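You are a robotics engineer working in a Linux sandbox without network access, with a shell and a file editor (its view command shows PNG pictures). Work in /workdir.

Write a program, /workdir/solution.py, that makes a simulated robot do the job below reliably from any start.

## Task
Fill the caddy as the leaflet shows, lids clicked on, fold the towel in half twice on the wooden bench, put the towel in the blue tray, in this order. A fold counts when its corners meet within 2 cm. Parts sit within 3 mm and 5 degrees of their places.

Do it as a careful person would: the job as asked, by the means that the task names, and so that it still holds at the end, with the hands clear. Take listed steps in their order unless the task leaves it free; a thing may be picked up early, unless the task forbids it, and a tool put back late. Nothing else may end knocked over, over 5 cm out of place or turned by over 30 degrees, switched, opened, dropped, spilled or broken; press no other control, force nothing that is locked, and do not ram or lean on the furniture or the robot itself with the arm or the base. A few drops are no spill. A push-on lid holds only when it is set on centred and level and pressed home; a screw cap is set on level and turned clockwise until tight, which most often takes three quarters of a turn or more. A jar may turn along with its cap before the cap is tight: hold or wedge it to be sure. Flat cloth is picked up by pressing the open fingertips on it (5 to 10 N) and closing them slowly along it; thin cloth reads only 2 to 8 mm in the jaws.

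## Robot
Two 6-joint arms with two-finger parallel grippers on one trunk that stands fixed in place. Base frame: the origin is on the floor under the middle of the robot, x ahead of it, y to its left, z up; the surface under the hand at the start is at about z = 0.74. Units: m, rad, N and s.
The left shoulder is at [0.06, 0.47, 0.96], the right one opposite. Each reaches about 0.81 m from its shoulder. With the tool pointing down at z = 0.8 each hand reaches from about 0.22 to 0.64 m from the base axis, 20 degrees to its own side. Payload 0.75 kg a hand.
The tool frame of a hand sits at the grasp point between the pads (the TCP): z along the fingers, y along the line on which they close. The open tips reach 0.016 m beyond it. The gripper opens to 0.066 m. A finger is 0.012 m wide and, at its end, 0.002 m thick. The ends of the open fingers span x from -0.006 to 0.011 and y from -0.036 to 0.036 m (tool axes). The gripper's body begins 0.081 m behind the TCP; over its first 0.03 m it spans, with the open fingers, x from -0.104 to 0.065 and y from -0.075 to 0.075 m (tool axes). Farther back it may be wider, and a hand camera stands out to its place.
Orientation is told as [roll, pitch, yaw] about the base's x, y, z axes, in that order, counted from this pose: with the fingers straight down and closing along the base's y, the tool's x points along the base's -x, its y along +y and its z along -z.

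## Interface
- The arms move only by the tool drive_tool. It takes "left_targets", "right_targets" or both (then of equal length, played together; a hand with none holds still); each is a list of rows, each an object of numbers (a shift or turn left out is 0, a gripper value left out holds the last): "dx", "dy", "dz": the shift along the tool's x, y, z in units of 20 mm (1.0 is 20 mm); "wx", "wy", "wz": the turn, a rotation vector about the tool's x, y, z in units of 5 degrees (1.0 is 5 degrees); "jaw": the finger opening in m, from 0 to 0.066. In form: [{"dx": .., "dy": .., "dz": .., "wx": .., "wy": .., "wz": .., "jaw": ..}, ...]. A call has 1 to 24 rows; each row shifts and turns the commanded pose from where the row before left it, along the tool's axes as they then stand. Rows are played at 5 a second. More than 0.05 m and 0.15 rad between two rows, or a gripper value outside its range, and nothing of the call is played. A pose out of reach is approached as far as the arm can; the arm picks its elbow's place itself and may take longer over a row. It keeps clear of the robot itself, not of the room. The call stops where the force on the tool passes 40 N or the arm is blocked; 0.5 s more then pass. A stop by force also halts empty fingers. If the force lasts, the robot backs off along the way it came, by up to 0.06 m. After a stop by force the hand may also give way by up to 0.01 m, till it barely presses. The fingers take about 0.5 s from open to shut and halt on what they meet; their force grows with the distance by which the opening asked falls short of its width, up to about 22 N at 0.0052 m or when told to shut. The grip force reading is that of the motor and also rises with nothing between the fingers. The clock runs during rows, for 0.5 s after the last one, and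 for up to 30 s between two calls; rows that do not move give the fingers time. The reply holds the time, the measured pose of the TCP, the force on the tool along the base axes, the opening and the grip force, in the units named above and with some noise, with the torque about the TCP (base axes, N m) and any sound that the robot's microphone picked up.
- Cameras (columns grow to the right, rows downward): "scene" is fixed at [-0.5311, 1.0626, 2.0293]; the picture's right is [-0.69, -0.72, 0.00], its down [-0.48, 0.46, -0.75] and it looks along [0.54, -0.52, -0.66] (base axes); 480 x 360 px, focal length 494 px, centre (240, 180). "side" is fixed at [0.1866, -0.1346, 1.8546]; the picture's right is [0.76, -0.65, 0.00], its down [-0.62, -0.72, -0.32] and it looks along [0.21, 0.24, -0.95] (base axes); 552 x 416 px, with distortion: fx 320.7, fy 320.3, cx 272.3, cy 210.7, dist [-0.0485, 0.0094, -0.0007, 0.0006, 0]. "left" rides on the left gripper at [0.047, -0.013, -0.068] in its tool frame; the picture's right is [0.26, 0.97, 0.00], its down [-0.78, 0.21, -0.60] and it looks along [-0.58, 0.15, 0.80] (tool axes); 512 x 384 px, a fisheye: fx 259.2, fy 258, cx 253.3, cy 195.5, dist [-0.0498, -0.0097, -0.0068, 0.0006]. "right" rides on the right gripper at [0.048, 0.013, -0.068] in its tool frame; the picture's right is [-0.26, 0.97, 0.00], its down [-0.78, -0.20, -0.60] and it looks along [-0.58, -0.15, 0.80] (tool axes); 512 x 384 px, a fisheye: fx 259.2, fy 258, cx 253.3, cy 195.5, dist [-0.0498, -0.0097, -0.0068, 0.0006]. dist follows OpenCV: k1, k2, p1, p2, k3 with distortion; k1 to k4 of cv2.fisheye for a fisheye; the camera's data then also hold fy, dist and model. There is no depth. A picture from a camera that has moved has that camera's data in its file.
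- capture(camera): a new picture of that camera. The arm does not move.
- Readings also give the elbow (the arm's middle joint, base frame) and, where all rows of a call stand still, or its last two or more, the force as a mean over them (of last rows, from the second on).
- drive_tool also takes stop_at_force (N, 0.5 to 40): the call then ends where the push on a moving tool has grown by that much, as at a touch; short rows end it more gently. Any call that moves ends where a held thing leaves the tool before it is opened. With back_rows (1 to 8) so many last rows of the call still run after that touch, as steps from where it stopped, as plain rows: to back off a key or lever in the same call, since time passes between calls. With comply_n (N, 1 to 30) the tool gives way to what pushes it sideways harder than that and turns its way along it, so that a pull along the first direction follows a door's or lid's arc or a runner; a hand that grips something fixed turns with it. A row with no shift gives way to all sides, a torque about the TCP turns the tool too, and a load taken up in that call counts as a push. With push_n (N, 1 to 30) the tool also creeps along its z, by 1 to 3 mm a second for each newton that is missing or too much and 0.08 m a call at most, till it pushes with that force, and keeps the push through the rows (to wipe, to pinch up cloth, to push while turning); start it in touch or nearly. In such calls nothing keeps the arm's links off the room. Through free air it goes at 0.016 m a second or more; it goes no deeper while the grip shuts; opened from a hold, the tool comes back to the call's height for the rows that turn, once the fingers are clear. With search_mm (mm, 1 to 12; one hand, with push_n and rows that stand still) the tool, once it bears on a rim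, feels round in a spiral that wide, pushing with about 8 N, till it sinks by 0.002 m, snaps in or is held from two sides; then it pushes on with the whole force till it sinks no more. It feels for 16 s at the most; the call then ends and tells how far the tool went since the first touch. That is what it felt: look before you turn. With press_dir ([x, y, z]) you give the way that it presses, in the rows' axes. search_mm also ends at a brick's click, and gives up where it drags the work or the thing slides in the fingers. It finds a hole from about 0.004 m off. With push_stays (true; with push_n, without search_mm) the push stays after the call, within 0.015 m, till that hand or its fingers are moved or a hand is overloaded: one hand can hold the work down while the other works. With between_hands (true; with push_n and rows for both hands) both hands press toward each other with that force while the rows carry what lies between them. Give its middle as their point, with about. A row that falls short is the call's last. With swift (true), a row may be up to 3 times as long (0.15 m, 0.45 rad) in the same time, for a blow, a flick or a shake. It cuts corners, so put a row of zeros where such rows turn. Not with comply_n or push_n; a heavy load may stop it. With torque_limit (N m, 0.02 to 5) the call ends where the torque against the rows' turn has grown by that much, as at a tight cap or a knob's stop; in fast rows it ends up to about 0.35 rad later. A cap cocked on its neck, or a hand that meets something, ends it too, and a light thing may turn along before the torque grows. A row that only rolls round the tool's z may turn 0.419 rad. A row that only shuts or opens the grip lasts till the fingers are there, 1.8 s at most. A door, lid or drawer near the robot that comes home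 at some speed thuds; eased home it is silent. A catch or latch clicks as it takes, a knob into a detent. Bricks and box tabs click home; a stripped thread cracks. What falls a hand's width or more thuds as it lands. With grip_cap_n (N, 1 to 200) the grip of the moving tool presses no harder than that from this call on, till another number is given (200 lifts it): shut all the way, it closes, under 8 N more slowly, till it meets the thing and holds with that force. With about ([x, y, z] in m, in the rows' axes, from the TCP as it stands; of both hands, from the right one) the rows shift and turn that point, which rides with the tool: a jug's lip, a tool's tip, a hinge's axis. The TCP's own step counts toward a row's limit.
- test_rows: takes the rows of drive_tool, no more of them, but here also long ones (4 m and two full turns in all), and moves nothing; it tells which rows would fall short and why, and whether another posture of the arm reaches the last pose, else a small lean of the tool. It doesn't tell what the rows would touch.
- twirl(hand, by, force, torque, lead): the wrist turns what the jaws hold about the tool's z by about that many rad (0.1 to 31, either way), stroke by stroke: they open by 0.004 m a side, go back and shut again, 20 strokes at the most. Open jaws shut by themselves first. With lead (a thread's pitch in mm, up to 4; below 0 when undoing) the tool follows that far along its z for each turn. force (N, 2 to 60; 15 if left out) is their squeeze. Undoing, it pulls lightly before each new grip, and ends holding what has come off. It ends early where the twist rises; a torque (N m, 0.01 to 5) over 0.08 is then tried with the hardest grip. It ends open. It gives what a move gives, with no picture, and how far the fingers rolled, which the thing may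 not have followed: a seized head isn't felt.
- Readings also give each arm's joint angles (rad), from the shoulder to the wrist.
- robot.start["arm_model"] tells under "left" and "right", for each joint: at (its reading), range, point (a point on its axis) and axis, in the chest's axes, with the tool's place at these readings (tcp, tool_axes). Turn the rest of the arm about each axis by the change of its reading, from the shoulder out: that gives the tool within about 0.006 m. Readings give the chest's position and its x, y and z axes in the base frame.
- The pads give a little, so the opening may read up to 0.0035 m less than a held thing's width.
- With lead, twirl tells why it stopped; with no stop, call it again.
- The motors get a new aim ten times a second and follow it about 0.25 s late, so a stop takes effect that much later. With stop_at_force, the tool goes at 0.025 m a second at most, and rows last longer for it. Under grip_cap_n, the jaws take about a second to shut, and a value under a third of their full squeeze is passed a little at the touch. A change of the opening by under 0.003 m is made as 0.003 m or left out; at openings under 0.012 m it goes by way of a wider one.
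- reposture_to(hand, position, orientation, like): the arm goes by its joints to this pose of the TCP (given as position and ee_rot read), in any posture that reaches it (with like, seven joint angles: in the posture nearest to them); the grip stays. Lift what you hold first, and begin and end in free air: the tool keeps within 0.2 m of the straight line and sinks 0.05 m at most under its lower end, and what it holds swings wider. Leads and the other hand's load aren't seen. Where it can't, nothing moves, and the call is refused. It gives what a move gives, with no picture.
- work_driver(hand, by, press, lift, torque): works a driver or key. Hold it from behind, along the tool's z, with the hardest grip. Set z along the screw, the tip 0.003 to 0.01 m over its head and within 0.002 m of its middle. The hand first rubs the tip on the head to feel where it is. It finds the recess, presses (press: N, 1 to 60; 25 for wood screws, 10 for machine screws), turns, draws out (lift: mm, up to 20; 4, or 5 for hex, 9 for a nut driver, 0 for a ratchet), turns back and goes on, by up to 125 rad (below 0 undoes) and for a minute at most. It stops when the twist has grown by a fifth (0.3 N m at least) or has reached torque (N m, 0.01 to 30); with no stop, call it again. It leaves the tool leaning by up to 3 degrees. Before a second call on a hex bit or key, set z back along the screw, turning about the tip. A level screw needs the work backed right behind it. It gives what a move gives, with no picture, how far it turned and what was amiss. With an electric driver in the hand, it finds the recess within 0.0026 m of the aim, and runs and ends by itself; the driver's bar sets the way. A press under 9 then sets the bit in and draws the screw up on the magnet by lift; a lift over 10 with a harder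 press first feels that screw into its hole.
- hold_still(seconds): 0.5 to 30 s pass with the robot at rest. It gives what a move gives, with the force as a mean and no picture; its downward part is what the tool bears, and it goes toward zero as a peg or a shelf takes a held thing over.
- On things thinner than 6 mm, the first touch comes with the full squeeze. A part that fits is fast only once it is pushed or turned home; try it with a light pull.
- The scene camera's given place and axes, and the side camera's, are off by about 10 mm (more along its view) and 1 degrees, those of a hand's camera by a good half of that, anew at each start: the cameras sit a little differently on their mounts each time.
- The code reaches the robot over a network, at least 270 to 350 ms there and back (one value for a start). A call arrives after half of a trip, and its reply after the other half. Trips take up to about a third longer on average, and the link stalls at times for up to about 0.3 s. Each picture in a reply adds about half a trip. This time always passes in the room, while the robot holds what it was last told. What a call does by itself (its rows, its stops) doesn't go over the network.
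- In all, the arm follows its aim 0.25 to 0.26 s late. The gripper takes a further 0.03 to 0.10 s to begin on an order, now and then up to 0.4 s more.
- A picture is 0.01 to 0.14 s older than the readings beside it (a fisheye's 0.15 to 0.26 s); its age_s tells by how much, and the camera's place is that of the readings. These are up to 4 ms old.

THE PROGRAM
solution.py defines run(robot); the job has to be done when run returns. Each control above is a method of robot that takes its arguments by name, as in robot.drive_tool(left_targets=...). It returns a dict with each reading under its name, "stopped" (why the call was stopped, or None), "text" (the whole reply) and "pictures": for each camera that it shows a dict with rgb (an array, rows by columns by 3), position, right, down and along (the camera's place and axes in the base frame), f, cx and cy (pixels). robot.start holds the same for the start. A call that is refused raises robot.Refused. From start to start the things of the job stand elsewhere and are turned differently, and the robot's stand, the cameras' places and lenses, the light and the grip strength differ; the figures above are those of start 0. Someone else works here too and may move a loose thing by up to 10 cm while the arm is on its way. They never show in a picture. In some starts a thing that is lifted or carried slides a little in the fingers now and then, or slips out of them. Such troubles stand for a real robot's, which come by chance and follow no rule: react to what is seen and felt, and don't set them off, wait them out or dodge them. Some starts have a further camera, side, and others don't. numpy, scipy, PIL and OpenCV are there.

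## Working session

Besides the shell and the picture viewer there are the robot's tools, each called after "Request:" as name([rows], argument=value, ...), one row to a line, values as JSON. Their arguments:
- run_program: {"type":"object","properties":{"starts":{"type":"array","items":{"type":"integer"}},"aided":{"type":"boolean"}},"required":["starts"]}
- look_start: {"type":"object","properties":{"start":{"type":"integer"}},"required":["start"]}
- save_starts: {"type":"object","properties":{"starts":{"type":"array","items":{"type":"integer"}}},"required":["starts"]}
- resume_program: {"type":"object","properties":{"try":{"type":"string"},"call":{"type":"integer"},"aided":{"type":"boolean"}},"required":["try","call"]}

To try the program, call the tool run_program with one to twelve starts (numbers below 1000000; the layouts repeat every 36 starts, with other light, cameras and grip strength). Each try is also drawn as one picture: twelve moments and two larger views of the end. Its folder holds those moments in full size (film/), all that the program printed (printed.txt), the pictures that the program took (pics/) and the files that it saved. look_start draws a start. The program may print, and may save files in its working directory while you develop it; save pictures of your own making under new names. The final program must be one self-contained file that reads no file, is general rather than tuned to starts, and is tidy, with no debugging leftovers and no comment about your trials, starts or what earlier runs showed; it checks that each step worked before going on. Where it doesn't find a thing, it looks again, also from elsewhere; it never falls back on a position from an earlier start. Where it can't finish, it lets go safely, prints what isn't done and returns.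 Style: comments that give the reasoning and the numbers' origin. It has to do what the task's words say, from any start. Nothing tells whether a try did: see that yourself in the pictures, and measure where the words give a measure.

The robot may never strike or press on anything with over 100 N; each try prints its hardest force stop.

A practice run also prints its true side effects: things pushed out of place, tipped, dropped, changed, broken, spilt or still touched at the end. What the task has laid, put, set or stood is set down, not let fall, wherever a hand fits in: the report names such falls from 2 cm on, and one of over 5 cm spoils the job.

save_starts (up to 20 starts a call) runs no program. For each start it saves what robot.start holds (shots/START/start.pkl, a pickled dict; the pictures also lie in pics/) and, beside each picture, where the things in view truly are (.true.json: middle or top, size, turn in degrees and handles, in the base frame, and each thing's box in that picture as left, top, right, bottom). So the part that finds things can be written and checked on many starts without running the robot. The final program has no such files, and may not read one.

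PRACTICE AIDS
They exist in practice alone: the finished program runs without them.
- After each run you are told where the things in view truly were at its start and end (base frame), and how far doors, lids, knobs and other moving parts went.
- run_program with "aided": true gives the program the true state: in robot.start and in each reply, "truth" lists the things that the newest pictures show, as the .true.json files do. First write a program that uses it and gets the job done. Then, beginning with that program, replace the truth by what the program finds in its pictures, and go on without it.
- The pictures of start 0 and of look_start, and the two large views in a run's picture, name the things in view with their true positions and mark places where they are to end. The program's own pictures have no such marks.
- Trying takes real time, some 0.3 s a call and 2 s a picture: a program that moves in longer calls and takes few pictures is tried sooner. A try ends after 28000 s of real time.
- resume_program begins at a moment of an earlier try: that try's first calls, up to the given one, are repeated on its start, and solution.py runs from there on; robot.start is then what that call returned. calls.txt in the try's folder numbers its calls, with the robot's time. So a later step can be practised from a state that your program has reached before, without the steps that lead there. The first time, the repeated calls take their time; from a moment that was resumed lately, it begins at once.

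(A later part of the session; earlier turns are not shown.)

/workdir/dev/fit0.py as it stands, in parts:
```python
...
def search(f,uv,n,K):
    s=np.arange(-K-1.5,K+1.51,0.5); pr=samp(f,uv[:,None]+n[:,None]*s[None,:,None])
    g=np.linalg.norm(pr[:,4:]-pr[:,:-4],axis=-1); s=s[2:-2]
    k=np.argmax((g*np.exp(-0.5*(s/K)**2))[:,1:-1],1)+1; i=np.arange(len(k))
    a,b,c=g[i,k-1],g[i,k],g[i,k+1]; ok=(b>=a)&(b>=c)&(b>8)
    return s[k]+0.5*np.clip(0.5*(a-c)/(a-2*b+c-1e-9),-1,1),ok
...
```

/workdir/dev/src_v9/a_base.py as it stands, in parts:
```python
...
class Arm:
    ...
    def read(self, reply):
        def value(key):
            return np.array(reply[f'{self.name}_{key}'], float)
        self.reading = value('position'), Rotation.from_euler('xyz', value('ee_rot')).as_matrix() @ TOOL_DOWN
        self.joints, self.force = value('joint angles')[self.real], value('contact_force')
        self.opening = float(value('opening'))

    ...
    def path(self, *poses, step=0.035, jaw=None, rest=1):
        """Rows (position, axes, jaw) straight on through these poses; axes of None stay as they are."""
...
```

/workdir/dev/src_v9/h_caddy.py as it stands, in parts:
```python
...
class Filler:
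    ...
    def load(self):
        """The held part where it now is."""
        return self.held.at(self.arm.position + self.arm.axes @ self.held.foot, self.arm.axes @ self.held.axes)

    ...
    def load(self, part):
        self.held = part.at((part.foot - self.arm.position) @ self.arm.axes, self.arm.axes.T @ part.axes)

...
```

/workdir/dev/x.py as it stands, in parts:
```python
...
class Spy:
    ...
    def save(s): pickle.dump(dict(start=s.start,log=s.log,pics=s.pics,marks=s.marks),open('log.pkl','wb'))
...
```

Request:
run_program(starts=[334,335,336,337,338,339,340,341,342,343,344,345])

```text
start 334: the program ran to its end; ended at 616 s after 330 calls; force stops 0; side effects: none; picture: runs/097_start334/film.png
truly, at the start (base frame, m): topping caddy middle [0.344, 0.381, 0.755], turned -89.0 degrees; syrup bottle middle [0.623, 0.553, 0.799], turned -117.0 degrees; oil bottle middle [0.527, 0.478, 0.799], turned -162.0 degrees; sugar shaker middle [0.756, 0.357, 0.772], turned -90.0 degrees; cocoa shaker middle [0.289, 0.494, 0.772], turned 179.0 degrees; bottle lid middle [0.462, 0.433, 0.757], turned 74.0 degrees; bottle lid middle [0.424, 0.561, 0.757], turned -68.0 degrees; shaker lid middle [0.623, 0.373, 0.747], turned -172.0 degrees; shaker lid middle [0.522, 0.362, 0.747], turned -49.0 degrees; towel middle [0.437, 0.049, 0.741], its own corners [[0.265, -0.18, 0.741], [0.582, -0.192, 0.741], [0.602, 0.269, 0.741], [0.286, 0.282, 0.743]], 100% lying open; wooden bench top [0.56, 0.05, 0.74], turned -90.0 degrees; blue tray top [0.415, -0.315, 0.745], turned -90.0 degrees; blue tray middle [0.415, -0.315, 0.755], turned -90.0 degrees; topping set leaflet middle [0.752, 0.073, 0.873], turned -93.0 degrees
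truly, at the end (base frame, m): topping caddy middle [0.343, 0.381, 0.755], turned -89.0 degrees; syrup bottle middle [0.373, 0.413, 0.807], turned -124.0 degrees; oil bottle middle [0.374, 0.352, 0.807], turned -132.0 degrees; sugar shaker middle [0.311, 0.413, 0.78], turned -20.0 degrees; cocoa shaker middle [0.313, 0.351, 0.78], turned -160.0 degrees; bottle lid middle [0.373, 0.413, 0.854], turned 111.0 degrees; bottle lid middle [0.374, 0.352, 0.854], turned -80.0 degrees; shaker lid middle [0.311, 0.413, 0.811], turned -162.0 degrees; shaker lid middle [0.313, 0.351, 0.811], turned -34.0 degrees; towel middle [0.399, -0.339, 0.752], its own corners [[0.447, -0.229, 0.751], [0.446, -0.223, 0.749], [0.441, -0.216, 0.747], [0.445, -0.22, 0.746]], 23% lying open; wooden bench top [0.56, 0.05, 0.74], turned -90.0 degrees; blue tray top [0.415, -0.315, 0.745], turned -90.0 degrees; blue tray middle [0.415, -0.315, 0.755], turned -90.0 degrees
Done: the caddy is filled and the folded towel lies in the tray.

start 335: the program ran to its end; ended at 585 s after 334 calls; force stops 0; side effects: none; picture: runs/097_start335/film.png
truly, at the start (base frame, m): topping caddy middle [0.333, 0.395, 0.755], turned -107.0 degrees; syrup bottle middle [0.571, 0.603, 0.799], turned 38.0 degrees; oil bottle middle [0.457, 0.571, 0.799], turned 133.0 degrees; sugar shaker middle [0.753, 0.38, 0.772], turned -169.0 degrees; cocoa shaker middle [0.62, 0.339, 0.772], turned 77.0 degrees; bottle lid middle [0.458, 0.346, 0.757], turned 145.0 degrees; bottle lid middle [0.357, 0.581, 0.757], turned 43.0 degrees; shaker lid middle [0.52, 0.402, 0.747], turned -9.0 degrees; shaker lid middle [0.547, 0.507, 0.747], turned -1.0 degrees; towel middle [0.422, 0.062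, 0.741], its own corners [[0.271, -0.181, 0.741], [0.587, -0.165, 0.741], [0.567, 0.296, 0.741], [0.251, 0.281, 0.743]], 100% lying open; wooden bench top [0.56, 0.05, 0.74], turned -90.0 degrees; blue tray top [0.415, -0.315, 0.745], turned -90.0 degrees; blue tray middle [0.415, -0.315, 0.755], turned -90.0 degrees
truly, at the end (base frame, m): topping caddy middle [0.332, 0.396, 0.755], turned -107.0 degrees; syrup bottle middle [0.371, 0.418, 0.807], turned 6.0 degrees; oil bottle middle [0.352, 0.358, 0.807], turned 132.0 degrees; sugar shaker middle [0.311, 0.436, 0.78], turned 153.0 degrees; cocoa shaker middle [0.294, 0.377, 0.78], turned 113.0 degrees; bottle lid middle [0.352, 0.358, 0.854], turned -154.0 degrees; bottle lid middle [0.371, 0.418, 0.854], turned 18.0 degrees; shaker lid middle [0.294, 0.377, 0.811], turned -17.0 degrees; shaker lid middle [0.311, 0.436, 0.811], turned -27.0 degrees; towel middle [0.395, -0.339, 0.753], its own corners [[0.438, -0.219, 0.753], [0.441, -0.219, 0.75], [0.437, -0.221, 0.747], [0.442, -0.228, 0.746]], 23% lying open; wooden bench top [0.56, 0.05, 0.74], turned -90.0 degrees; blue tray top [0.415, -0.315, 0.745], turned -90.0 degrees; blue tray middle [0.415, -0.315, 0.755], turned -90.0 degrees
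Done: the caddy is filled and the folded towel lies in the tray.

start 336: the program ran to its end; ended at 546 s after 302 calls; force stops 0; side effects: none; picture: runs/097_start336/film.png
truly, at the start (base frame, m): topping caddy middle [0.33, 0.365, 0.755], turned -96.0 degrees; syrup bottle middle [0.433, 0.57, 0.799], turned 118.0 degrees; oil bottle middle [0.586, 0.399, 0.799], turned -176.0 degrees; sugar shaker middle [0.578, 0.47, 0.772], turned 111.0 degrees; cocoa shaker middle [0.659, 0.399, 0.772], turned 175.0 degrees; bottle lid middle [0.553, 0.531, 0.757], turned 92.0 degrees; bottle lid middle [0.645, 0.511, 0.757], turned 141.0 degrees; shaker lid middle [0.475, 0.349, 0.747], turned 81.0 degrees; shaker lid middle [0.453, 0.484, 0.747], turned 155.0 degrees; towel middle [0.46, 0.046, 0.741], its own corners [[0.288, -0.183, 0.741], [0.605, -0.195, 0.741], [0.625, 0.266, 0.741], [0.309, 0.279, 0.743]], 100% lying open; wooden bench top [0.56, 0.05, 0.74], turned -90.0 degrees; blue tray top [0.415, -0.315, 0.745], turned -90.0 degrees; blue tray middle [0.415, -0.315, 0.755], turned -90.0 degrees; topping set leaflet middle [0.765, 0.039, 0.873], turned -100.0 degrees
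truly, at the end (base frame, m): topping caddy middle [0.329, 0.364, 0.755], turned -96.0 degrees; syrup bottle middle [0.362, 0.391, 0.807], turned 97.0 degrees; oil bottle middle [0.356, 0.33, 0.807], turned -145.0 degrees; sugar shaker middle [0.301, 0.399, 0.78], turned 103.0 degrees; cocoa shaker middle [0.294, 0.337, 0.78], turned -155.0 degrees; bottle lid middle [0.362, 0.391, 0.854], turned 79.0 degrees; bottle lid middle [0.356, 0.33, 0.854], turned 129.0 degrees; shaker lid middle [0.301, 0.399, 0.811], turned 91.0 degrees; shaker lid middle [0.294, 0.337, 0.811], turned 147.0 degrees; towel middle [0.382, -0.336, 0.753], its own corners [[0.42, -0.224, 0.751], [0.413, -0.215, 0.752], [0.415, -0.212, 0.747], [0.417, -0.213, 0.746]], 23% lying open; wooden bench top [0.56, 0.05, 0.74], turned -90.0 degrees; blue tray top [0.415, -0.315, 0.745], turned -90.0 degrees; blue tray middle [0.415, -0.315, 0.755], turned -90.0 degrees
Done: the caddy is filled and the folded towel lies in the tray.

start 337: the program ran to its end; ended at 551 s after 327 calls; force stops 0; side effects: none; picture: runs/097_start337/film.png
truly, at the start (base frame, m): topping caddy middle [0.33, 0.331, 0.755], turned -93.0 degrees; syrup bottle middle [0.556, 0.423, 0.799], turned 130.0 degrees; oil bottle middle [0.536, 0.333, 0.799], turned -5.0 degrees; sugar shaker middle [0.644, 0.312, 0.772], turned 138.0 degrees; cocoa shaker middle [0.443, 0.445, 0.772], turned 108.0 degrees; bottle lid middle [0.592, 0.504, 0.757], turned 90.0 degrees; bottle lid middle [0.525, 0.276, 0.757], turned -73.0 degrees; shaker lid middle [0.416, 0.518, 0.747], turned 128.0 degrees; shaker lid middle [0.75, 0.415, 0.747], turned -46.0 degrees; towel middle [0.452, 0.004, 0.741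], its own corners [[0.286, -0.229, 0.741], [0.604, -0.233, 0.741], [0.611, 0.229, 0.741], [0.294, 0.232, 0.743]], 100% lying open; wooden bench top [0.56, 0.0, 0.74], turned -90.0 degrees; blue tray top [0.415, -0.365, 0.745], turned -90.0 degrees; blue tray middle [0.415, -0.365, 0.755], turned -90.0 degrees; topping set leaflet middle [0.775, 0.047, 0.873], turned -90.0 degrees
truly, at the end (base frame, m): topping caddy middle [0.329, 0.331, 0.755], turned -93.0 degrees; syrup bottle middle [0.36, 0.36, 0.807], turned 133.0 degrees; oil bottle middle [0.358, 0.298, 0.807], turned 40.0 degrees; sugar shaker middle [0.3, 0.364, 0.78], turned 152.0 degrees; cocoa shaker middle [0.296, 0.301, 0.78], turned 139.0 degrees; bottle lid middle [0.358, 0.298, 0.854], turned 85.0 degrees; bottle lid middle [0.36, 0.36, 0.854], turned -52.0 degrees; shaker lid middle [0.3, 0.364, 0.811], turned 129.0 degrees; shaker lid middle [0.296, 0.301, 0.811], turned -24.0 degrees; towel middle [0.412, -0.394, 0.754], its own corners [[0.471, -0.289, 0.752], [0.473, -0.289, 0.75], [0.466, -0.281, 0.747], [0.467, -0.286, 0.746]], 22% lying open; wooden bench top [0.56, 0.0, 0.74], turned -90.0 degrees; blue tray top [0.415, -0.365, 0.745], turned -90.0 degrees; blue tray middle [0.415, -0.365, 0.755], turned -90.0 degrees
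Done: the caddy is filled and the folded towel lies in the tray.

start 338: the program ran to its end; ended at 571 s after 300 calls; force stops 0; side effects: none; picture: runs/097_start338/film.png
truly, at the start (base frame, m): topping caddy middle [0.382, 0.345, 0.755], turned -90.0 degrees; syrup bottle middle [0.469, 0.53, 0.799], turned 178.0 degrees; oil bottle middle [0.76, 0.369, 0.799], turned -123.0 degrees; sugar shaker middle [0.554, 0.474, 0.772], turned 30.0 degrees; cocoa shaker middle [0.592, 0.276, 0.772], turned 137.0 degrees; bottle lid middle [0.621, 0.542, 0.757], turned 48.0 degrees; bottle lid middle [0.678, 0.386, 0.757], turned -85.0 degrees; shaker lid middle [0.578, 0.36, 0.747], turned -102.0 degrees; shaker lid middle [0.502, 0.364, 0.747], turned 42.0 degrees; towel middle [0.519, -0.004, 0.741], its own corners [[0.362, -0.243, 0.741], [0.679, -0.235, 0.741], [0.67, 0.226, 0.741], [0.353, 0.218, 0.743]], 100% lying open; wooden bench top [0.61, 0.0, 0.74], turned -90.0 degrees; blue tray top [0.465, -0.365, 0.745], turned -90.0 degrees; blue tray middle [0.465, -0.365, 0.755], turned -90.0 degrees
truly, at the end (base frame, m): topping caddy middle [0.381, 0.345, 0.755], turned -90.0 degrees; syrup bottle middle [0.411, 0.376, 0.807], turned 170.0 degrees; oil bottle middle [0.411, 0.314, 0.807], turned -85.0 degrees; sugar shaker middle [0.349, 0.376, 0.78], turned 29.0 degrees; cocoa shaker middle [0.349, 0.314, 0.78], turned -172.0 degrees; bottle lid middle [0.411, 0.314, 0.854], turned 43.0 degrees; bottle lid middle [0.411, 0.376, 0.854], turned -77.0 degrees; shaker lid middle [0.349, 0.376, 0.811], turned -91.0 degrees; shaker lid middle [0.349, 0.314, 0.811], turned 96.0 degrees; towel middle [0.424, -0.387, 0.753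], its own corners [[0.446, -0.271, 0.758], [0.447, -0.268, 0.758], [0.443, -0.262, 0.763], [0.448, -0.262, 0.754]], 23% lying open; wooden bench top [0.61, 0.0, 0.74], turned -90.0 degrees; blue tray top [0.465, -0.365, 0.745], turned -90.0 degrees; blue tray middle [0.465, -0.365, 0.755], turned -90.0 degrees
Done: the caddy is filled and the folded towel lies in the tray.

start 339: the program ran to its end; ended at 629 s after 356 calls; force stops 0; side effects: none; picture: runs/097_start339/film.png
truly, at the start (base frame, m): topping caddy middle [0.325, 0.448, 0.755], turned -98.0 degrees; syrup bottle middle [0.672, 0.39, 0.799], turned -124.0 degrees; oil bottle middle [0.606, 0.315, 0.799], turned 103.0 degrees; sugar shaker middle [0.412, 0.592, 0.772], turned -36.0 degrees; cocoa shaker middle [0.658, 0.511, 0.772], turned -104.0 degrees; bottle lid middle [0.438, 0.326, 0.757], turned 146.0 degrees; bottle lid middle [0.448, 0.445, 0.757], turned -27.0 degrees; shaker lid middle [0.521, 0.329, 0.747], turned 93.0 degrees; shaker lid middle [0.573, 0.467, 0.747], turned 134.0 degrees; towel middle [0.452, 0.054, 0.741], its own corners [[0.286, -0.179, 0.741], [0.604, -0.183, 0.741], [0.611, 0.279, 0.741], [0.294, 0.282, 0.743]], 100% lying open; wooden bench top [0.56, 0.05, 0.74], turned -90.0 degrees; blue tray top [0.415, -0.315, 0.745], turned -90.0 degrees
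truly, at the end (base frame, m): topping caddy middle [0.325, 0.449, 0.755], turned -98.0 degrees; syrup bottle middle [0.359, 0.476, 0.807], turned -125.0 degrees; oil bottle middle [0.352, 0.415, 0.807], turned 143.0 degrees; sugar shaker middle [0.299, 0.484, 0.78], turned -65.0 degrees; cocoa shaker middle [0.29, 0.423, 0.78], turned -83.0 degrees; bottle lid middle [0.352, 0.415, 0.854], turned 160.0 degrees; bottle lid middle [0.359, 0.476, 0.854], turned -61.0 degrees; shaker lid middle [0.299, 0.484, 0.811], turned 101.0 degrees; shaker lid middle [0.29, 0.423, 0.811], turned 128.0 degrees; towel middle [0.412, -0.335, 0.753], its own corners [[0.473, -0.226, 0.755], [0.473, -0.223, 0.751], [0.476, -0.229, 0.746], [0.48, -0.236, 0.746]], 22% lying open; wooden bench top [0.56, 0.05, 0.74], turned -90.0 degrees; blue tray top [0.415, -0.315, 0.745], turned -90.0 degrees; blue tray middle [0.415, -0.315, 0.755], turned -90.0 degrees
Done: the caddy is filled and the folded towel lies in the tray.

start 340: the program ran to its end; ended at 596 s after 304 calls; force stops 0; side effects: none; picture: runs/097_start340/film.png
truly, at the start (base frame, m): topping caddy middle [0.395, 0.37, 0.755], turned -77.0 degrees; syrup bottle middle [0.594, 0.539, 0.799], turned 3.0 degrees; oil bottle middle [0.716, 0.37, 0.799], turned 130.0 degrees; sugar shaker middle [0.702, 0.517, 0.772], turned -125.0 degrees; cocoa shaker middle [0.545, 0.349, 0.772], turned 1.0 degrees; bottle lid middle [0.618, 0.34, 0.757], turned -84.0 degrees; bottle lid middle [0.347, 0.502, 0.757], turned 111.0 degrees; shaker lid middle [0.699, 0.281, 0.747], turned -5.0 degrees; shaker lid middle [0.636, 0.431, 0.747], turned 26.0 degrees; towel middle [0.483, 0.011, 0.741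], its own corners [[0.318, -0.223, 0.741], [0.636, -0.225, 0.741], [0.641, 0.236, 0.741], [0.324, 0.239, 0.743]], 100% lying open; wooden bench top [0.61, 0.0, 0.74], turned -90.0 degrees; blue tray top [0.465, -0.365, 0.745], turned -90.0 degrees; blue tray middle [0.465, -0.365, 0.755], turned -90.0 degrees
truly, at the end (base frame, m): topping caddy middle [0.395, 0.37, 0.755], turned -77.0 degrees; syrup bottle middle [0.418, 0.408, 0.807], turned 8.0 degrees; oil bottle middle [0.431, 0.347, 0.807], turned 171.0 degrees; sugar shaker middle [0.357, 0.394, 0.78], turned -116.0 degrees; cocoa shaker middle [0.371, 0.334, 0.78], turned 67.0 degrees; bottle lid middle [0.431, 0.347, 0.854], turned -59.0 degrees; bottle lid middle [0.418, 0.408, 0.854], turned 139.0 degrees; shaker lid middle [0.357, 0.394, 0.811], turned 53.0 degrees; shaker lid middle [0.371, 0.334, 0.811], turned 41.0 degrees; towel middle [0.456, -0.393, 0.753], its own corners [[0.514, -0.295, 0.753], [0.513, -0.289, 0.752], [0.507, -0.275, 0.747], [0.51, -0.278, 0.746]], 22% lying open; wooden bench top [0.61, 0.0, 0.74], turned -90.0 degrees; blue tray top [0.465, -0.365, 0.745], turned -90.0 degrees; blue tray middle [0.465, -0.365, 0.755], turned -90.0 degrees
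Done: the caddy is filled and the folded towel lies in the tray.

start 341: the program ran to its end; ended at 667 s after 356 calls; force stops 0; side effects: none; picture: runs/097_start341/film.png
truly, at the start (base frame, m): topping caddy middle [0.373, 0.384, 0.755], turned -82.0 degrees; syrup bottle middle [0.605, 0.284, 0.799], turned -15.0 degrees; oil bottle middle [0.589, 0.557, 0.799], turned -166.0 degrees; sugar shaker middle [0.513, 0.429, 0.772], turned -67.0 degrees; cocoa shaker middle [0.497, 0.338, 0.772], turned -167.0 degrees; bottle lid middle [0.439, 0.496, 0.757], turned -174.0 degrees; bottle lid middle [0.701, 0.42, 0.757], turned 179.0 degrees; shaker lid middle [0.627, 0.463, 0.747], turned -107.0 degrees; shaker lid middle [0.684, 0.34, 0.747], turned 74.0 degrees; towel middle [0.518, -0.002, 0.741], its own corners [[0.361, -0.241, 0.741], [0.678, -0.233, 0.741], [0.669, 0.228, 0.741], [0.352, 0.221, 0.743]], 100% lying open; wooden bench top [0.61, 0.0, 0.74], turned -90.0 degrees; blue tray top [0.465, -0.365, 0.745], turned -90.0 degrees; blue tray middle [0.465, -0.365, 0.755], turned -90.0 degrees
truly, at the end (base frame, m): topping caddy middle [0.373, 0.383, 0.755], turned -82.0 degrees; syrup bottle middle [0.398, 0.417, 0.807], turned 13.0 degrees; oil bottle middle [0.407, 0.357, 0.807], turned -137.0 degrees; sugar shaker middle [0.338, 0.409, 0.78], turned -51.0 degrees; cocoa shaker middle [0.347, 0.347, 0.78], turned -71.0 degrees; bottle lid middle [0.407, 0.357, 0.854], turned -99.0 degrees; bottle lid middle [0.398, 0.417, 0.854], turned -168.0 degrees; shaker lid middle [0.347, 0.347, 0.811], turned -96.0 degrees; shaker lid middle [0.338, 0.409, 0.811], turned 92.0 degrees; towel middle [0.424, -0.387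, 0.752], its own corners [[0.446, -0.273, 0.756], [0.438, -0.268, 0.762], [0.446, -0.262, 0.759], [0.45, -0.262, 0.754]], 23% lying open; wooden bench top [0.61, 0.0, 0.74], turned -90.0 degrees; blue tray top [0.465, -0.365, 0.745], turned -90.0 degrees; blue tray middle [0.465, -0.365, 0.755], turned -90.0 degrees
Done: the caddy is filled and the folded towel lies in the tray.

start 342: the program ran to its end; ended at 630 s after 351 calls; force stops 0; side effects: none; picture: runs/097_start342/film.png
truly, at the start (base frame, m): topping caddy middle [0.435, 0.334, 0.755], turned -86.0 degrees; syrup bottle middle [0.592, 0.48, 0.799], turned 63.0 degrees; oil bottle middle [0.637, 0.365, 0.799], turned -122.0 degrees; sugar shaker middle [0.791, 0.429, 0.772], turned -93.0 degrees; cocoa shaker middle [0.504, 0.49, 0.772], turned 132.0 degrees; bottle lid middle [0.651, 0.255, 0.757], turned 74.0 degrees; bottle lid middle [0.749, 0.311, 0.757], turned -79.0 degrees; shaker lid middle [0.563, 0.359, 0.747], turned -31.0 degrees; shaker lid middle [0.359, 0.503, 0.747], turned -33.0 degrees; towel middle [0.47, 0.021, 0.741], its own corners [[0.309, -0.215, 0.741], [0.626, -0.213, 0.741], [0.625, 0.249, 0.741], [0.308, 0.246, 0.743]], 100% lying open; wooden bench top [0.61, 0.0, 0.74], turned -90.0 degrees; blue tray top [0.465, -0.365, 0.745], turned -90.0 degrees; blue tray middle [0.465, -0.365, 0.755], turned -90.0 degrees
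truly, at the end (base frame, m): topping caddy middle [0.434, 0.334, 0.755], turned -86.0 degrees; syrup bottle middle [0.463, 0.366, 0.807], turned 66.0 degrees; oil bottle middle [0.466, 0.305, 0.807], turned -78.0 degrees; sugar shaker middle [0.401, 0.363, 0.78], turned -146.0 degrees; cocoa shaker middle [0.404, 0.301, 0.78], turned 162.0 degrees; bottle lid middle [0.463, 0.366, 0.854], turned 97.0 degrees; bottle lid middle [0.466, 0.305, 0.854], turned -113.0 degrees; shaker lid middle [0.401, 0.363, 0.811], turned 75.0 degrees; shaker lid middle [0.404, 0.301, 0.811], turned -7.0 degrees; towel middle [0.433, -0.384, 0.753], its own corners [[0.475, -0.269, 0.754], [0.47, -0.264, 0.754], [0.476, -0.263, 0.748], [0.478, -0.263, 0.746]], 23% lying open; wooden bench top [0.61, 0.0, 0.74], turned -90.0 degrees; blue tray top [0.465, -0.365, 0.745], turned -90.0 degrees; blue tray middle [0.465, -0.365, 0.755], turned -90.0 degrees
Done: the caddy is filled and the folded towel lies in the tray.

start 343: the program ran to its end; ended at 544 s after 325 calls; force stops 0; side effects: none; picture: runs/097_start343/film.png
truly, at the start (base frame, m): topping caddy middle [0.329, 0.375, 0.755], turned -96.0 degrees; syrup bottle middle [0.61, 0.355, 0.799], turned 179.0 degrees; oil bottle middle [0.757, 0.495, 0.799], turned -17.0 degrees; sugar shaker middle [0.678, 0.307, 0.772], turned 10.0 degrees; cocoa shaker middle [0.486, 0.393, 0.772], turned 5.0 degrees; bottle lid middle [0.662, 0.441, 0.757], turned 15.0 degrees; bottle lid middle [0.595, 0.447, 0.757], turned 157.0 degrees; shaker lid middle [0.3, 0.545, 0.747], turned 77.0 degrees; shaker lid middle [0.515, 0.494, 0.747], turned -96.0 degrees; towel middle [0.492, 0.062, 0.741],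 its own corners [[0.35, -0.186, 0.741], [0.666, -0.159, 0.741], [0.629, 0.301, 0.741], [0.313, 0.274, 0.743]], 100% lying open; wooden bench top [0.56, 0.05, 0.74], turned -90.0 degrees; blue tray top [0.415, -0.315, 0.745], turned -90.0 degrees; blue tray middle [0.415, -0.315, 0.755], turned -90.0 degrees; topping set leaflet middle [0.773, 0.016, 0.873], turned -84.0 degrees
truly, at the end (base frame, m): topping caddy middle [0.329, 0.375, 0.755], turned -96.0 degrees; syrup bottle middle [0.363, 0.402, 0.807], turned -175.0 degrees; oil bottle middle [0.356, 0.341, 0.807], turned 15.0 degrees; sugar shaker middle [0.3, 0.409, 0.78], turned 59.0 degrees; cocoa shaker middle [0.294, 0.347, 0.78], turned 38.0 degrees; bottle lid middle [0.363, 0.402, 0.854], turned 10.0 degrees; bottle lid middle [0.356, 0.341, 0.854], turned 154.0 degrees; shaker lid middle [0.3, 0.409, 0.811], turned 94.0 degrees; shaker lid middle [0.294, 0.347, 0.811], turned -106.0 degrees; towel middle [0.4, -0.331, 0.753], its own corners [[0.442, -0.216, 0.76], [0.435, -0.212, 0.765], [0.432, -0.212, 0.758], [0.437, -0.213, 0.746]], 24% lying open; wooden bench top [0.56, 0.05, 0.74], turned -90.0 degrees; blue tray top [0.415, -0.315, 0.745], turned -90.0 degrees; blue tray middle [0.415, -0.315, 0.755], turned -90.0 degrees
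Done: the caddy is filled and the folded towel lies in the tray.

start 344: the program ran to its end; ended at 425 s after 190 calls; force stops 0; side effects: none; picture: runs/097_start344/film.png
truly, at the start (base frame, m): topping caddy middle [0.31, 0.367, 0.755], turned -93.0 degrees; syrup bottle middle [0.711, 0.476, 0.799], turned -128.0 degrees; oil bottle middle [0.535, 0.419, 0.799], turned -57.0 degrees; sugar shaker middle [0.457, 0.418, 0.772], turned 120.0 degrees; cocoa shaker middle [0.474, 0.574, 0.772], turned -156.0 degrees; bottle lid middle [0.326, 0.472, 0.757], turned -164.0 degrees; bottle lid middle [0.683, 0.373, 0.757], turned -113.0 degrees; shaker lid middle [0.566, 0.345, 0.747], turned -146.0 degrees; shaker lid middle [0.639, 0.53, 0.747], turned 55.0 degrees; towel middle [0.442, 0.048, 0.741], its own corners [[0.27, -0.18, 0.741], [0.587, -0.193, 0.741], [0.607, 0.268, 0.741], [0.291, 0.281, 0.743]], 100% lying open; wooden bench top [0.56, 0.05, 0.74], turned -90.0 degrees; blue tray top [0.415, -0.315, 0.745], turned -90.0 degrees; blue tray middle [0.415, -0.315, 0.755], turned -90.0 degrees
truly, at the end (base frame, m): topping caddy middle [0.31, 0.367, 0.755], turned -93.0 degrees; syrup bottle middle [0.342, 0.396, 0.807], turned -123.0 degrees; oil bottle middle [0.339, 0.335, 0.807], turned -26.0 degrees; sugar shaker middle [0.465, 0.448, 0.76], turned 166.0 degrees; cocoa shaker middle [0.474, 0.574, 0.772], turned -156.0 degrees; bottle lid middle [0.326, 0.472, 0.757], turned -164.0 degrees; bottle lid middle [0.683, 0.373, 0.757], turned -113.0 degrees; shaker lid middle [0.566, 0.345, 0.747], turned -146.0 degrees; shaker lid middle [0.639, 0.53, 0.747], turned 55.0 degrees; towel middle [0.442, 0.048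, 0.741], its own corners [[0.27, -0.18, 0.741], [0.587, -0.193, 0.741], [0.607, 0.268, 0.741], [0.291, 0.281, 0.743]], 100% lying open; wooden bench top [0.56, 0.05, 0.74], turned -90.0 degrees; blue tray top [0.415, -0.315, 0.745], turned -90.0 degrees; blue tray middle [0.415, -0.315, 0.755], turned -90.0 degrees
Stopped, as the sugar shaker is nowhere to be seen. Not done: filling the caddy, the first fold, the second fold, putting the towel in the tray.

start 345: the program ran to its end; ended at 614 s after 380 calls; force stops 0; side effects: none; picture: runs/097_start345/film.png
truly, at the start (base frame, m): topping caddy middle [0.328, 0.406, 0.755], turned -91.0 degrees; syrup bottle middle [0.544, 0.368, 0.799], turned -47.0 degrees; oil bottle middle [0.64, 0.46, 0.799], turned 159.0 degrees; sugar shaker middle [0.55, 0.467, 0.772], turned 106.0 degrees; cocoa shaker middle [0.403, 0.569, 0.772], turned 111.0 degrees; bottle lid middle [0.44, 0.465, 0.757], turned -128.0 degrees; bottle lid middle [0.281, 0.536, 0.757], turned -169.0 degrees; shaker lid middle [0.443, 0.333, 0.747], turned 66.0 degrees; shaker lid middle [0.735, 0.344, 0.747], turned 88.0 degrees; towel middle [0.452, 0.054, 0.741], its own corners [[0.286, -0.179, 0.741], [0.604, -0.183, 0.741], [0.611, 0.279, 0.741], [0.294, 0.282, 0.743]], 100% lying open; wooden bench top [0.56, 0.05, 0.74], turned -90.0 degrees; blue tray top [0.415, -0.315, 0.745], turned -90.0 degrees; blue tray middle [0.415, -0.315, 0.755], turned -90.0 degrees; topping set leaflet middle [0.763, 0.067, 0.873], turned -100.0 degrees
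truly, at the end (base frame, m): topping caddy middle [0.329, 0.406, 0.755], turned -91.0 degrees; syrup bottle middle [0.359, 0.438, 0.807], turned -36.0 degrees; oil bottle middle [0.358, 0.376, 0.807], turned -171.0 degrees; sugar shaker middle [0.299, 0.439, 0.78], turned 136.0 degrees; cocoa shaker middle [0.297, 0.377, 0.78], turned 131.0 degrees; bottle lid middle [0.359, 0.438, 0.854], turned -39.0 degrees; bottle lid middle [0.358, 0.376, 0.854], turned -145.0 degrees; shaker lid middle [0.299, 0.439, 0.811], turned 44.0 degrees; shaker lid middle [0.297, 0.377, 0.811], turned 148.0 degrees; towel middle [0.397, -0.339, 0.754], its own corners [[0.441, -0.223, 0.755], [0.442, -0.221, 0.755], [0.441, -0.222, 0.747], [0.444, -0.225, 0.746]], 22% lying open; wooden bench top [0.56, 0.05, 0.74], turned -90.0 degrees; blue tray top [0.415, -0.315, 0.745], turned -90.0 degrees; blue tray middle [0.415, -0.315, 0.755], turned -90.0 degrees
Done: the caddy is filled and the folded towel lies in the tray.
```

```bash
cd /workdir; for d in runs/097_*; do echo $d $(cat $d/printed.txt); done
```

```text
runs/097_start334 Done: the caddy is filled and the folded towel lies in the tray.
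runs/097_start335 Done: the caddy is filled and the folded towel lies in the tray.
runs/097_start336 Done: the caddy is filled and the folded towel lies in the tray.
runs/097_start337 Done: the caddy is filled and the folded towel lies in the tray.
runs/097_start338 Done: the caddy is filled and the folded towel lies in the tray.
runs/097_start339 Done: the caddy is filled and the folded towel lies in the tray.
runs/097_start340 Done: the caddy is filled and the folded towel lies in the tray.
runs/097_start341 Done: the caddy is filled and the folded towel lies in the tray.
runs/097_start342 Done: the caddy is filled and the folded towel lies in the tray.
runs/097_start343 Done: the caddy is filled and the folded towel lies in the tray.
runs/097_start344 Stopped, as the sugar shaker is nowhere to be seen. Not done: filling the caddy, the first fold, the second fold, putting the towel in the tray.
runs/097_start345 Done: the caddy is filled and the folded towel lies in the tray.
```

```bash
cd /workdir; d=runs/097_start344; sed -n 68,110p $d/calls.txt | tr '\n' ';'; ls $d/pics/*.png | xargs -n1 basename | tr '\n' ' ' | cut -c1-900; ls $d/film
```

```text
68 128.5 s drive_tool;69 129.7 s drive_tool;70 131.0 s drive_tool;71 132.7 s drive_tool;72 134.3 s drive_tool;73 135.6 s drive_tool;74 137.3 s drive_tool;75 139.6 s drive_tool;76 140.0 s capture;77 141.1 s test_rows;78 141.4 s test_rows;79 145.2 s drive_tool;80 145.6 s capture;81 148.2 s drive_tool;82 149.4 s drive_tool;83 150.7 s drive_tool;84 151.0 s capture;85 153.4 s drive_tool;86 155.1 s drive_tool;87 155.6 s test_rows;88 155.9 s test_rows;89 158.8 s drive_tool;90 160.7 s drive_tool;91 162.2 s drive_tool;92 164.3 s drive_tool;93 164.6 s capture;94 167.0 s drive_tool;95 167.3 s capture;96 170.0 s drive_tool;97 170.4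 s capture;98 178.1 s drive_tool;99 178.4 s capture;100 181.0 s drive_tool;101 181.3 s capture;102 185.0 s drive_tool;103 185.4 s capture;104 188.0 s drive_tool;105 188.3 s capture;106 202.1 s drive_tool;107 202.5 s capture;108 204.8 s drive_tool;109 205.2 s capture;110 208.0 s drive_tool;000_left.png 000_right.png 000_scene.png 000_side.png 002_left.png 003_right.png 006_left.png 007_right.png 009_left.png 010_right.png 014_left.png 016_left.png 019_left.png 023_left.png 027_left.png 033_left.png 040_left.png 043_left.png 057_left.png 060_left.png 066_left.png 071_left.png 075_left.png 095_left.png 100_left.png 105_left.png 115_left.png 117_left.png 120_left.png 123_left.png 125_left.png 127_left.png 130_left.png 133_left.png 135_left.png 137_left.png 140_left.png 142_left.png 144_left.png 146_left.png 149_left.png 151_left.png 153_left.png 156_left.png 158_left.png 160_left.png 162_left.png 165_left.png 167_left.png 169_left.png 171_left.png 174_left.png 176_left.png 178_left.png 181_left.png 183_left.png 185_left.png 187_left.png 190_left.png 192_left.png 194_left.png 197_left.png 199_left.png 201_left.png 203_left.png 205_left.png 208_left.png 210_left.png 212_left.pn
00_0s.png
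01_19s.png
02_54s.png
03_74s.png
04_100s.png
05_121s.png
06_149s.png
07_178s.png
08_240s.png
09_294s.png
10_372s.png
11_425s.png
```

```bash
cd /workdir; python - <<'EOF'
from PIL import Image
d='runs/097_start344/pics/'
fs=['100_left','105_left','115_left','117_left','120_left','123_left']
im=Image.new('RGB',(512*3,384*2))
for i,f in enumerate(fs): im.paste(Image.open(d+f+'.png'),(512*(i%3),384*(i//3)))
im.save('view/s.png')
EOF
```

```text
(no output)
```

View /workdir/view/s.png

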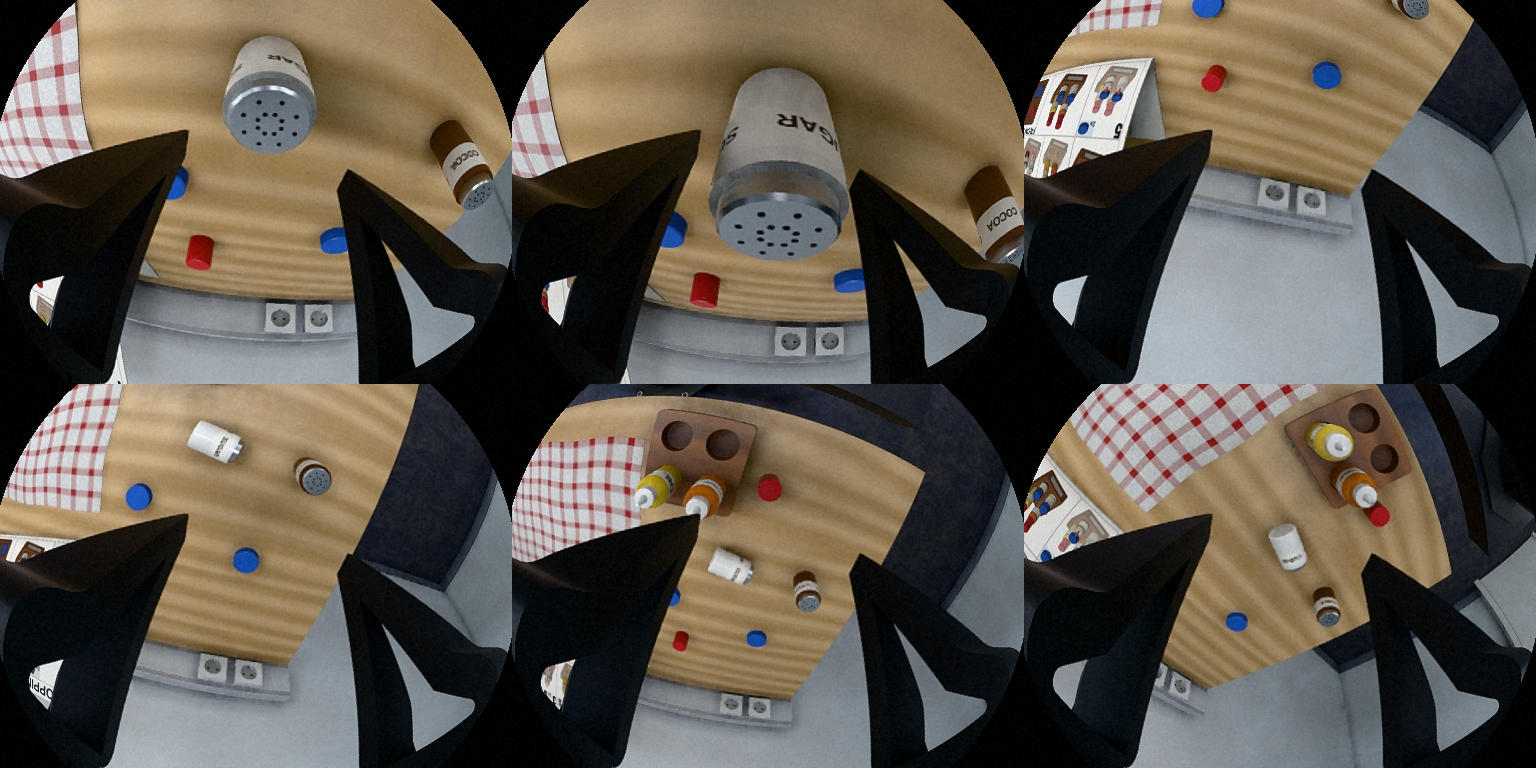

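```bash
cd /workdir; echo caddy runs: $(grep -l "^plan " runs/*/out.txt | wc -l); for f in $(grep -l "slipped out\|LOST" runs/*/out.txt); do python - "$f" <<'EOF'
import sys,re,pickle,os
f=sys.argv[1]; t=open(f).read(); d=os.path.dirname(f)
for m in re.finditer(r'\[(\d+)\] t=\S+ LOST l p=(\[.*?\]).*\n(?:.*\n)?ASTRAY the (.*) slipped',t):
    k=int(m[1]); s=''
    if os.path.exists(d+'/log.pkl'):
        L=pickle.load(open(d+'/log.pkl','rb'))['log']
        for c in L[k+2:k+10]:
            T=[x for x in c['reply'].get('truth') or [] if x['name']==m[3]]
            if T: s=str([(x['centre'],x.get('tilt')) for x in T])
    print(d[5:],m[3],m[2],s)
EOF
done; grep -l "^plan " runs/*/out.txt | sed 's/.*start//;s/\/.*//' | sort -n | uniq | wc -l; grep -L Done runs/0[89]*/printed.txt | while read f; do [ -s $f ] && echo $f $(cut -c1-80 $f); done
```

```text
caddy runs: 61
031_start0 shaker lid [0.644  0.3547 0.9188] [([0.638, 0.339, 0.747], 0), ([0.349, 0.406, 0.811], 0)]
032_start34 shaker lid [0.5583 0.42   1.0418] [([0.417, 0.308, 0.811], 0), ([0.568, 0.402, 0.747], 180)]
065_start185 syrup bottle [0.795  0.3661 0.9327] [([0.798, 0.37, 0.799], 0)]
065_start185 syrup bottle [0.7923 0.3637 0.9561] [([0.799, 0.371, 0.799], 0)]
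47
runs/080_start316/printed.txt Stopped, as there is no room to put the shaker lid down. Not done: filling the c The hands could not be cleared: there is no room to put the shaker lid down.
runs/092_start325/printed.txt Stopped, as the towel cannot be picked up. Not done: the first fold, the second
runs/097_start344/printed.txt Stopped, as the sugar shaker is nowhere to be seen. Not done: filling the caddy,
```

```bash
cd /workdir; cat > dev/fin.py <<'EOF'
import sys,re,glob,os,numpy as np,itertools
R=[]
for d in sorted(glob.glob('/workdir/runs/*')):
    name=d.split('/')[-1]
    if not int(sys.argv[1])<=int(name[:3])<=int(sys.argv[2]) or not os.path.exists(d+'/out.txt'): continue
    t=open(d+'/out.txt').read(); C={m[1]:np.array(eval(m[2])) for m in re.finditer(r'\] (.*) corners (\[\[.*\]\]) top (\S+)',t)}
    if 'in tray' not in C or 'fold 2' not in C: continue
    v=re.search(r'VAR (.*)',t); s=f"{name[-4:]} {v[1] if v else '':8s}"
    for k in('fold 2','held','across','in tray'):
        c=C[k]; o=c[:2].mean(0)-c[2:].mean(0); sp=max(np.linalg.norm(a-b) for a,b in itertools.combinations(c,2))
        s+=f" | {k} {o[0]:4.0f},{o[1]:4.0f} 01:{(c[0]-c[1])[0]:3d},{(c[0]-c[1])[1]:3d} 32:{(c[3]-c[2])[0]:3d},{(c[3]-c[2])[1]:3d} S{sp:3.0f}"
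    so=re.search(r'seen outer (\[.*\]|False)',t)
    print(s,so[1] if so else '')
EOF
python dev/fin.py 90 91
```

```text
2088 -0.002   | fold 2   -2,   2 01:  8, -8 32:  1, -8 S 12 | held   -2,   2 01:  6, -8 32:  1, -8 S 12 | across   -2,   1 01: 10, -7 32:  1, -5 S 12 | in tray   -3,   2 01:  9, -7 32:  1, -4 S 12 [ 0. -4.]
2089 -0.004   | fold 2    4,   4 01:  2, -6 32:  1,-11 S 13 | held    2,   4 01:  2, -6 32:  1,-11 S 13 | across    8,   6 01: 11, -3 32:  4, -8 S 16 | in tray    8,   6 01: 10, -3 32:  3, -9 S 16 [ 2. -4.]
2090 -0.002   | fold 2    0,   2 01:  2, -2 32:  0, -7 S  8 | held   -0,   1 01:  1, -3 32:  0, -7 S  7 | across   -2,  -9 01:  5, -5 32:  6, -1 S 14 | in tray   -1,  -9 01:  6, -6 32:  6, -2 S 14 [-0. -3.]
2091 -0.004   | fold 2   -4,   4 01:  2, -6 32: -1, -8 S 12 | held   -3,   4 01:  1, -7 32: -1, -8 S 12 | across   -6,  -5 01:  2, -3 32:  1, -1 S 10 | in tray   -6,  -5 01:  1, -3 32:  0, -1 S 10 [-1. -3.]
2092 -0.002   | fold 2    4,   2 01: -1,  6 32:  0, -7 S 10 | held    3,   0 01: -2,  5 32:  0, -6 S  9 | across    9,  -4 01: 15,-15 32:  3, -4 S 23 | in tray    9,  -4 01: 15,-14 32:  3, -5 S 23 [ 1. -4.]
2093 -0.004   | fold 2    0,   2 01:  5, -5 32:  0, -6 S  9 | held    0,   2 01:  4, -5 32:  0, -6 S 10 | across   -4,  -4 01: 11, -8 32:  4, -4 S 14 | in tray   -4,  -4 01: 12, -9 32:  4, -4 S 15 [ 1. -4.]
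2094 -0.002   | fold 2   -3,   5 01:  2, -1 32:  0, -7 S 10 | held   -3,   4 01:  1, -4 32: -1, -7 S 10 | across   -6,  -4 01: 12, -7 32:  4,  0 S 15 | in tray   -6,  -5 01: 12,-10 32:  5,  0 S 16 [-2. -4.]
2095 -0.004   | fold 2    2,   4 01:  0,  0 32: -1, -7 S 10 | held    2,   4 01:  0,  0 32: -2, -6 S 10 | across    5,   0 01: 14, -9 32:  4, -7 S 17 | in tray    5,   0 01: 14, -8 32:  4, -7 S 16 [-0. -5.]
2096 -0.002   | fold 2   -0,   0 01: -6,  8 32:  1, -6 S 12 | held   -0,  -1 01: -6,  6 32:  1, -6 S 11 | across    0,  -8 01: -5,  0 32:  5, -5 S 13 | in tray   -1,  -8 01: -6,  1 32:  4, -5 S 12 [ 0. -5.]
2097 -0.004   | fold 2    1,   4 01:  0,  1 32: -2, -6 S 10 | held    2,   6 01:  1,  1 32: -2, -6 S 11 | across    0,   6 01:  2, -2 32:  1, -5 S 10 | in tray    1,   6 01:  3, -2 32:  1, -5 S 11 [ 1. -4.]
2098 -0.002   | fold 2    0,   6 01:  1, -2 32:  1, -7 S 11 | held   -0,   2 01:  2, -6 32:  1, -7 S 10 | across    3,  -2 01: 16,-14 32:  4, -6 S 21 | in tray    4,  -2 01: 16,-14 32:  5, -6 S 21 [-0. -4.]
2099 -0.004   | fold 2    2, -24 01: -3, 74 32:  1,-18 S 75 | held    2, -25 01: -2, 74 32:  2,-18 S 75 | across   11, -25 01:-15, 61 32:  7,-11 S 65 | in tray   12, -24 01:-17, 61 32:  6,-12 S 66 [-2. -3.]
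2100 0.036    | fold 2   -0,   6 01:  2, -1 32: -1, -6 S 10 | held   -0,   6 01:  2, -1 32: -1, -6 S 10 | across   -3,   8 01:  1,  0 32:  1, -5 S 11 | in tray   -3,   6 01:  1,  0 32:  1, -5 S 10 [-0. -4.]
2101 0.048    | fold 2    4,  -2 01: -2, 10 32: -1, -7 S 11 | held    4,  -3 01: -2,  7 32: -1, -7 S 11 | across    4,  -6 01: -1,  0 32:  1,  0 S 10 | in tray    4,  -6 01:  0, -1 32:  1,  0 S 10 [ 1. -5.]
2102 0.036    | fold 2    2,   1 01: -3,  6 32:  1, -6 S  9 | held    2,  -1 01: -2,  2 32:  1, -6 S  7 | across    1,  -8 01:  5, -5 32:  3, -1 S 13 | in tray    0,  -8 01:  5, -4 32:  3, -1 S 11 [ 2. -4.]
2103 0.048    | fold 2   -2,   8 01:  4, -6 32:  0, -7 S 15 | held   -3,   8 01:  2, -7 32:  0, -7 S 16 | across   -8,  -6 01:  8, -5 32:  7,  0 S 17 | in tray   -8,  -6 01:  7, -6 32:  6, -2 S 16 [-2.  1.]
2104 0.036    | fold 2   -3,   8 01: 13,  1 32: -1,-10 S 16 | held   -3,   8 01: 14,  1 32: -2,-10 S 16 | across    2,   6 01: 21,  2 32:  2, -9 S 21 | in tray    3,   6 01: 22,  1 32:  2, -9 S 22 [ 1. -2.]
2105 0.048    | fold 2   -4,   0 01: -4, 26 32:  1, -8 S 26 | held   -4,   1 01: -2, 26 32:  0, -8 S 26 | across    0,  -3 01: -3, 17 32:  3, -3 S 17 | in tray   -0,  -2 01: -4, 18 32:  3, -3 S 18 [-2.  3.]
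2106 0.036    | fold 2   -3,   4 01:  4, -1 32:  0, -6 S  9 | held   -4,   2 01:  3, -3 32:  0, -6 S  9 | across   -3,  -3 01:  7, -6 32: -1,  0 S  9 | in tray   -3,  -3 01:  6, -7 32:  0,  1 S  9 [-0. -3.]
2108 0.036    | fold 2    2,   6 01:  0,  3 32:  1, -8 S 13 | held    3,   6 01: -1,  3 32:  1, -8 S 13 | across    2,   6 01:  0,  1 32:  3, -6 S 12 | in tray    2,   6 01: -1,  2 32:  3, -7 S 13 [ 3. -4.]
2109 0.048    | fold 2   -1,   6 01:  3, -3 32: -1, -7 S 12 | held   -1,   6 01:  3, -3 32: -1, -8 S 12 | across   -4,   2 01:  5, -5 32:  5, -6 S 13 | in tray   -4,   4 01:  6, -3 32:  5, -6 S 13 [-0. -3.]
2110 0.036    | fold 2    2,   6 01:  0,  4 32:  0, -7 S 14 | held    2,   6 01:  0,  4 32:  0, -7 S 14 | across    2,   8 01:  0,  1 32:  2, -7 S 13 | in tray    2,   8 01:  0,  1 32:  2, -7 S 13 [ 2. -0.]
2111 0.048    | fold 2    2,   1 01: -2, -1 32:  4, -1 S  7 | held    1,   0 01: -3, -1 32:  3, -1 S  7 | across    4, -10 01: -2, -3 32:  4,  2 S 14 | in tray    4, -11 01: -1, -3 32:  4,  1 S 14 [ 2. -6.]
```

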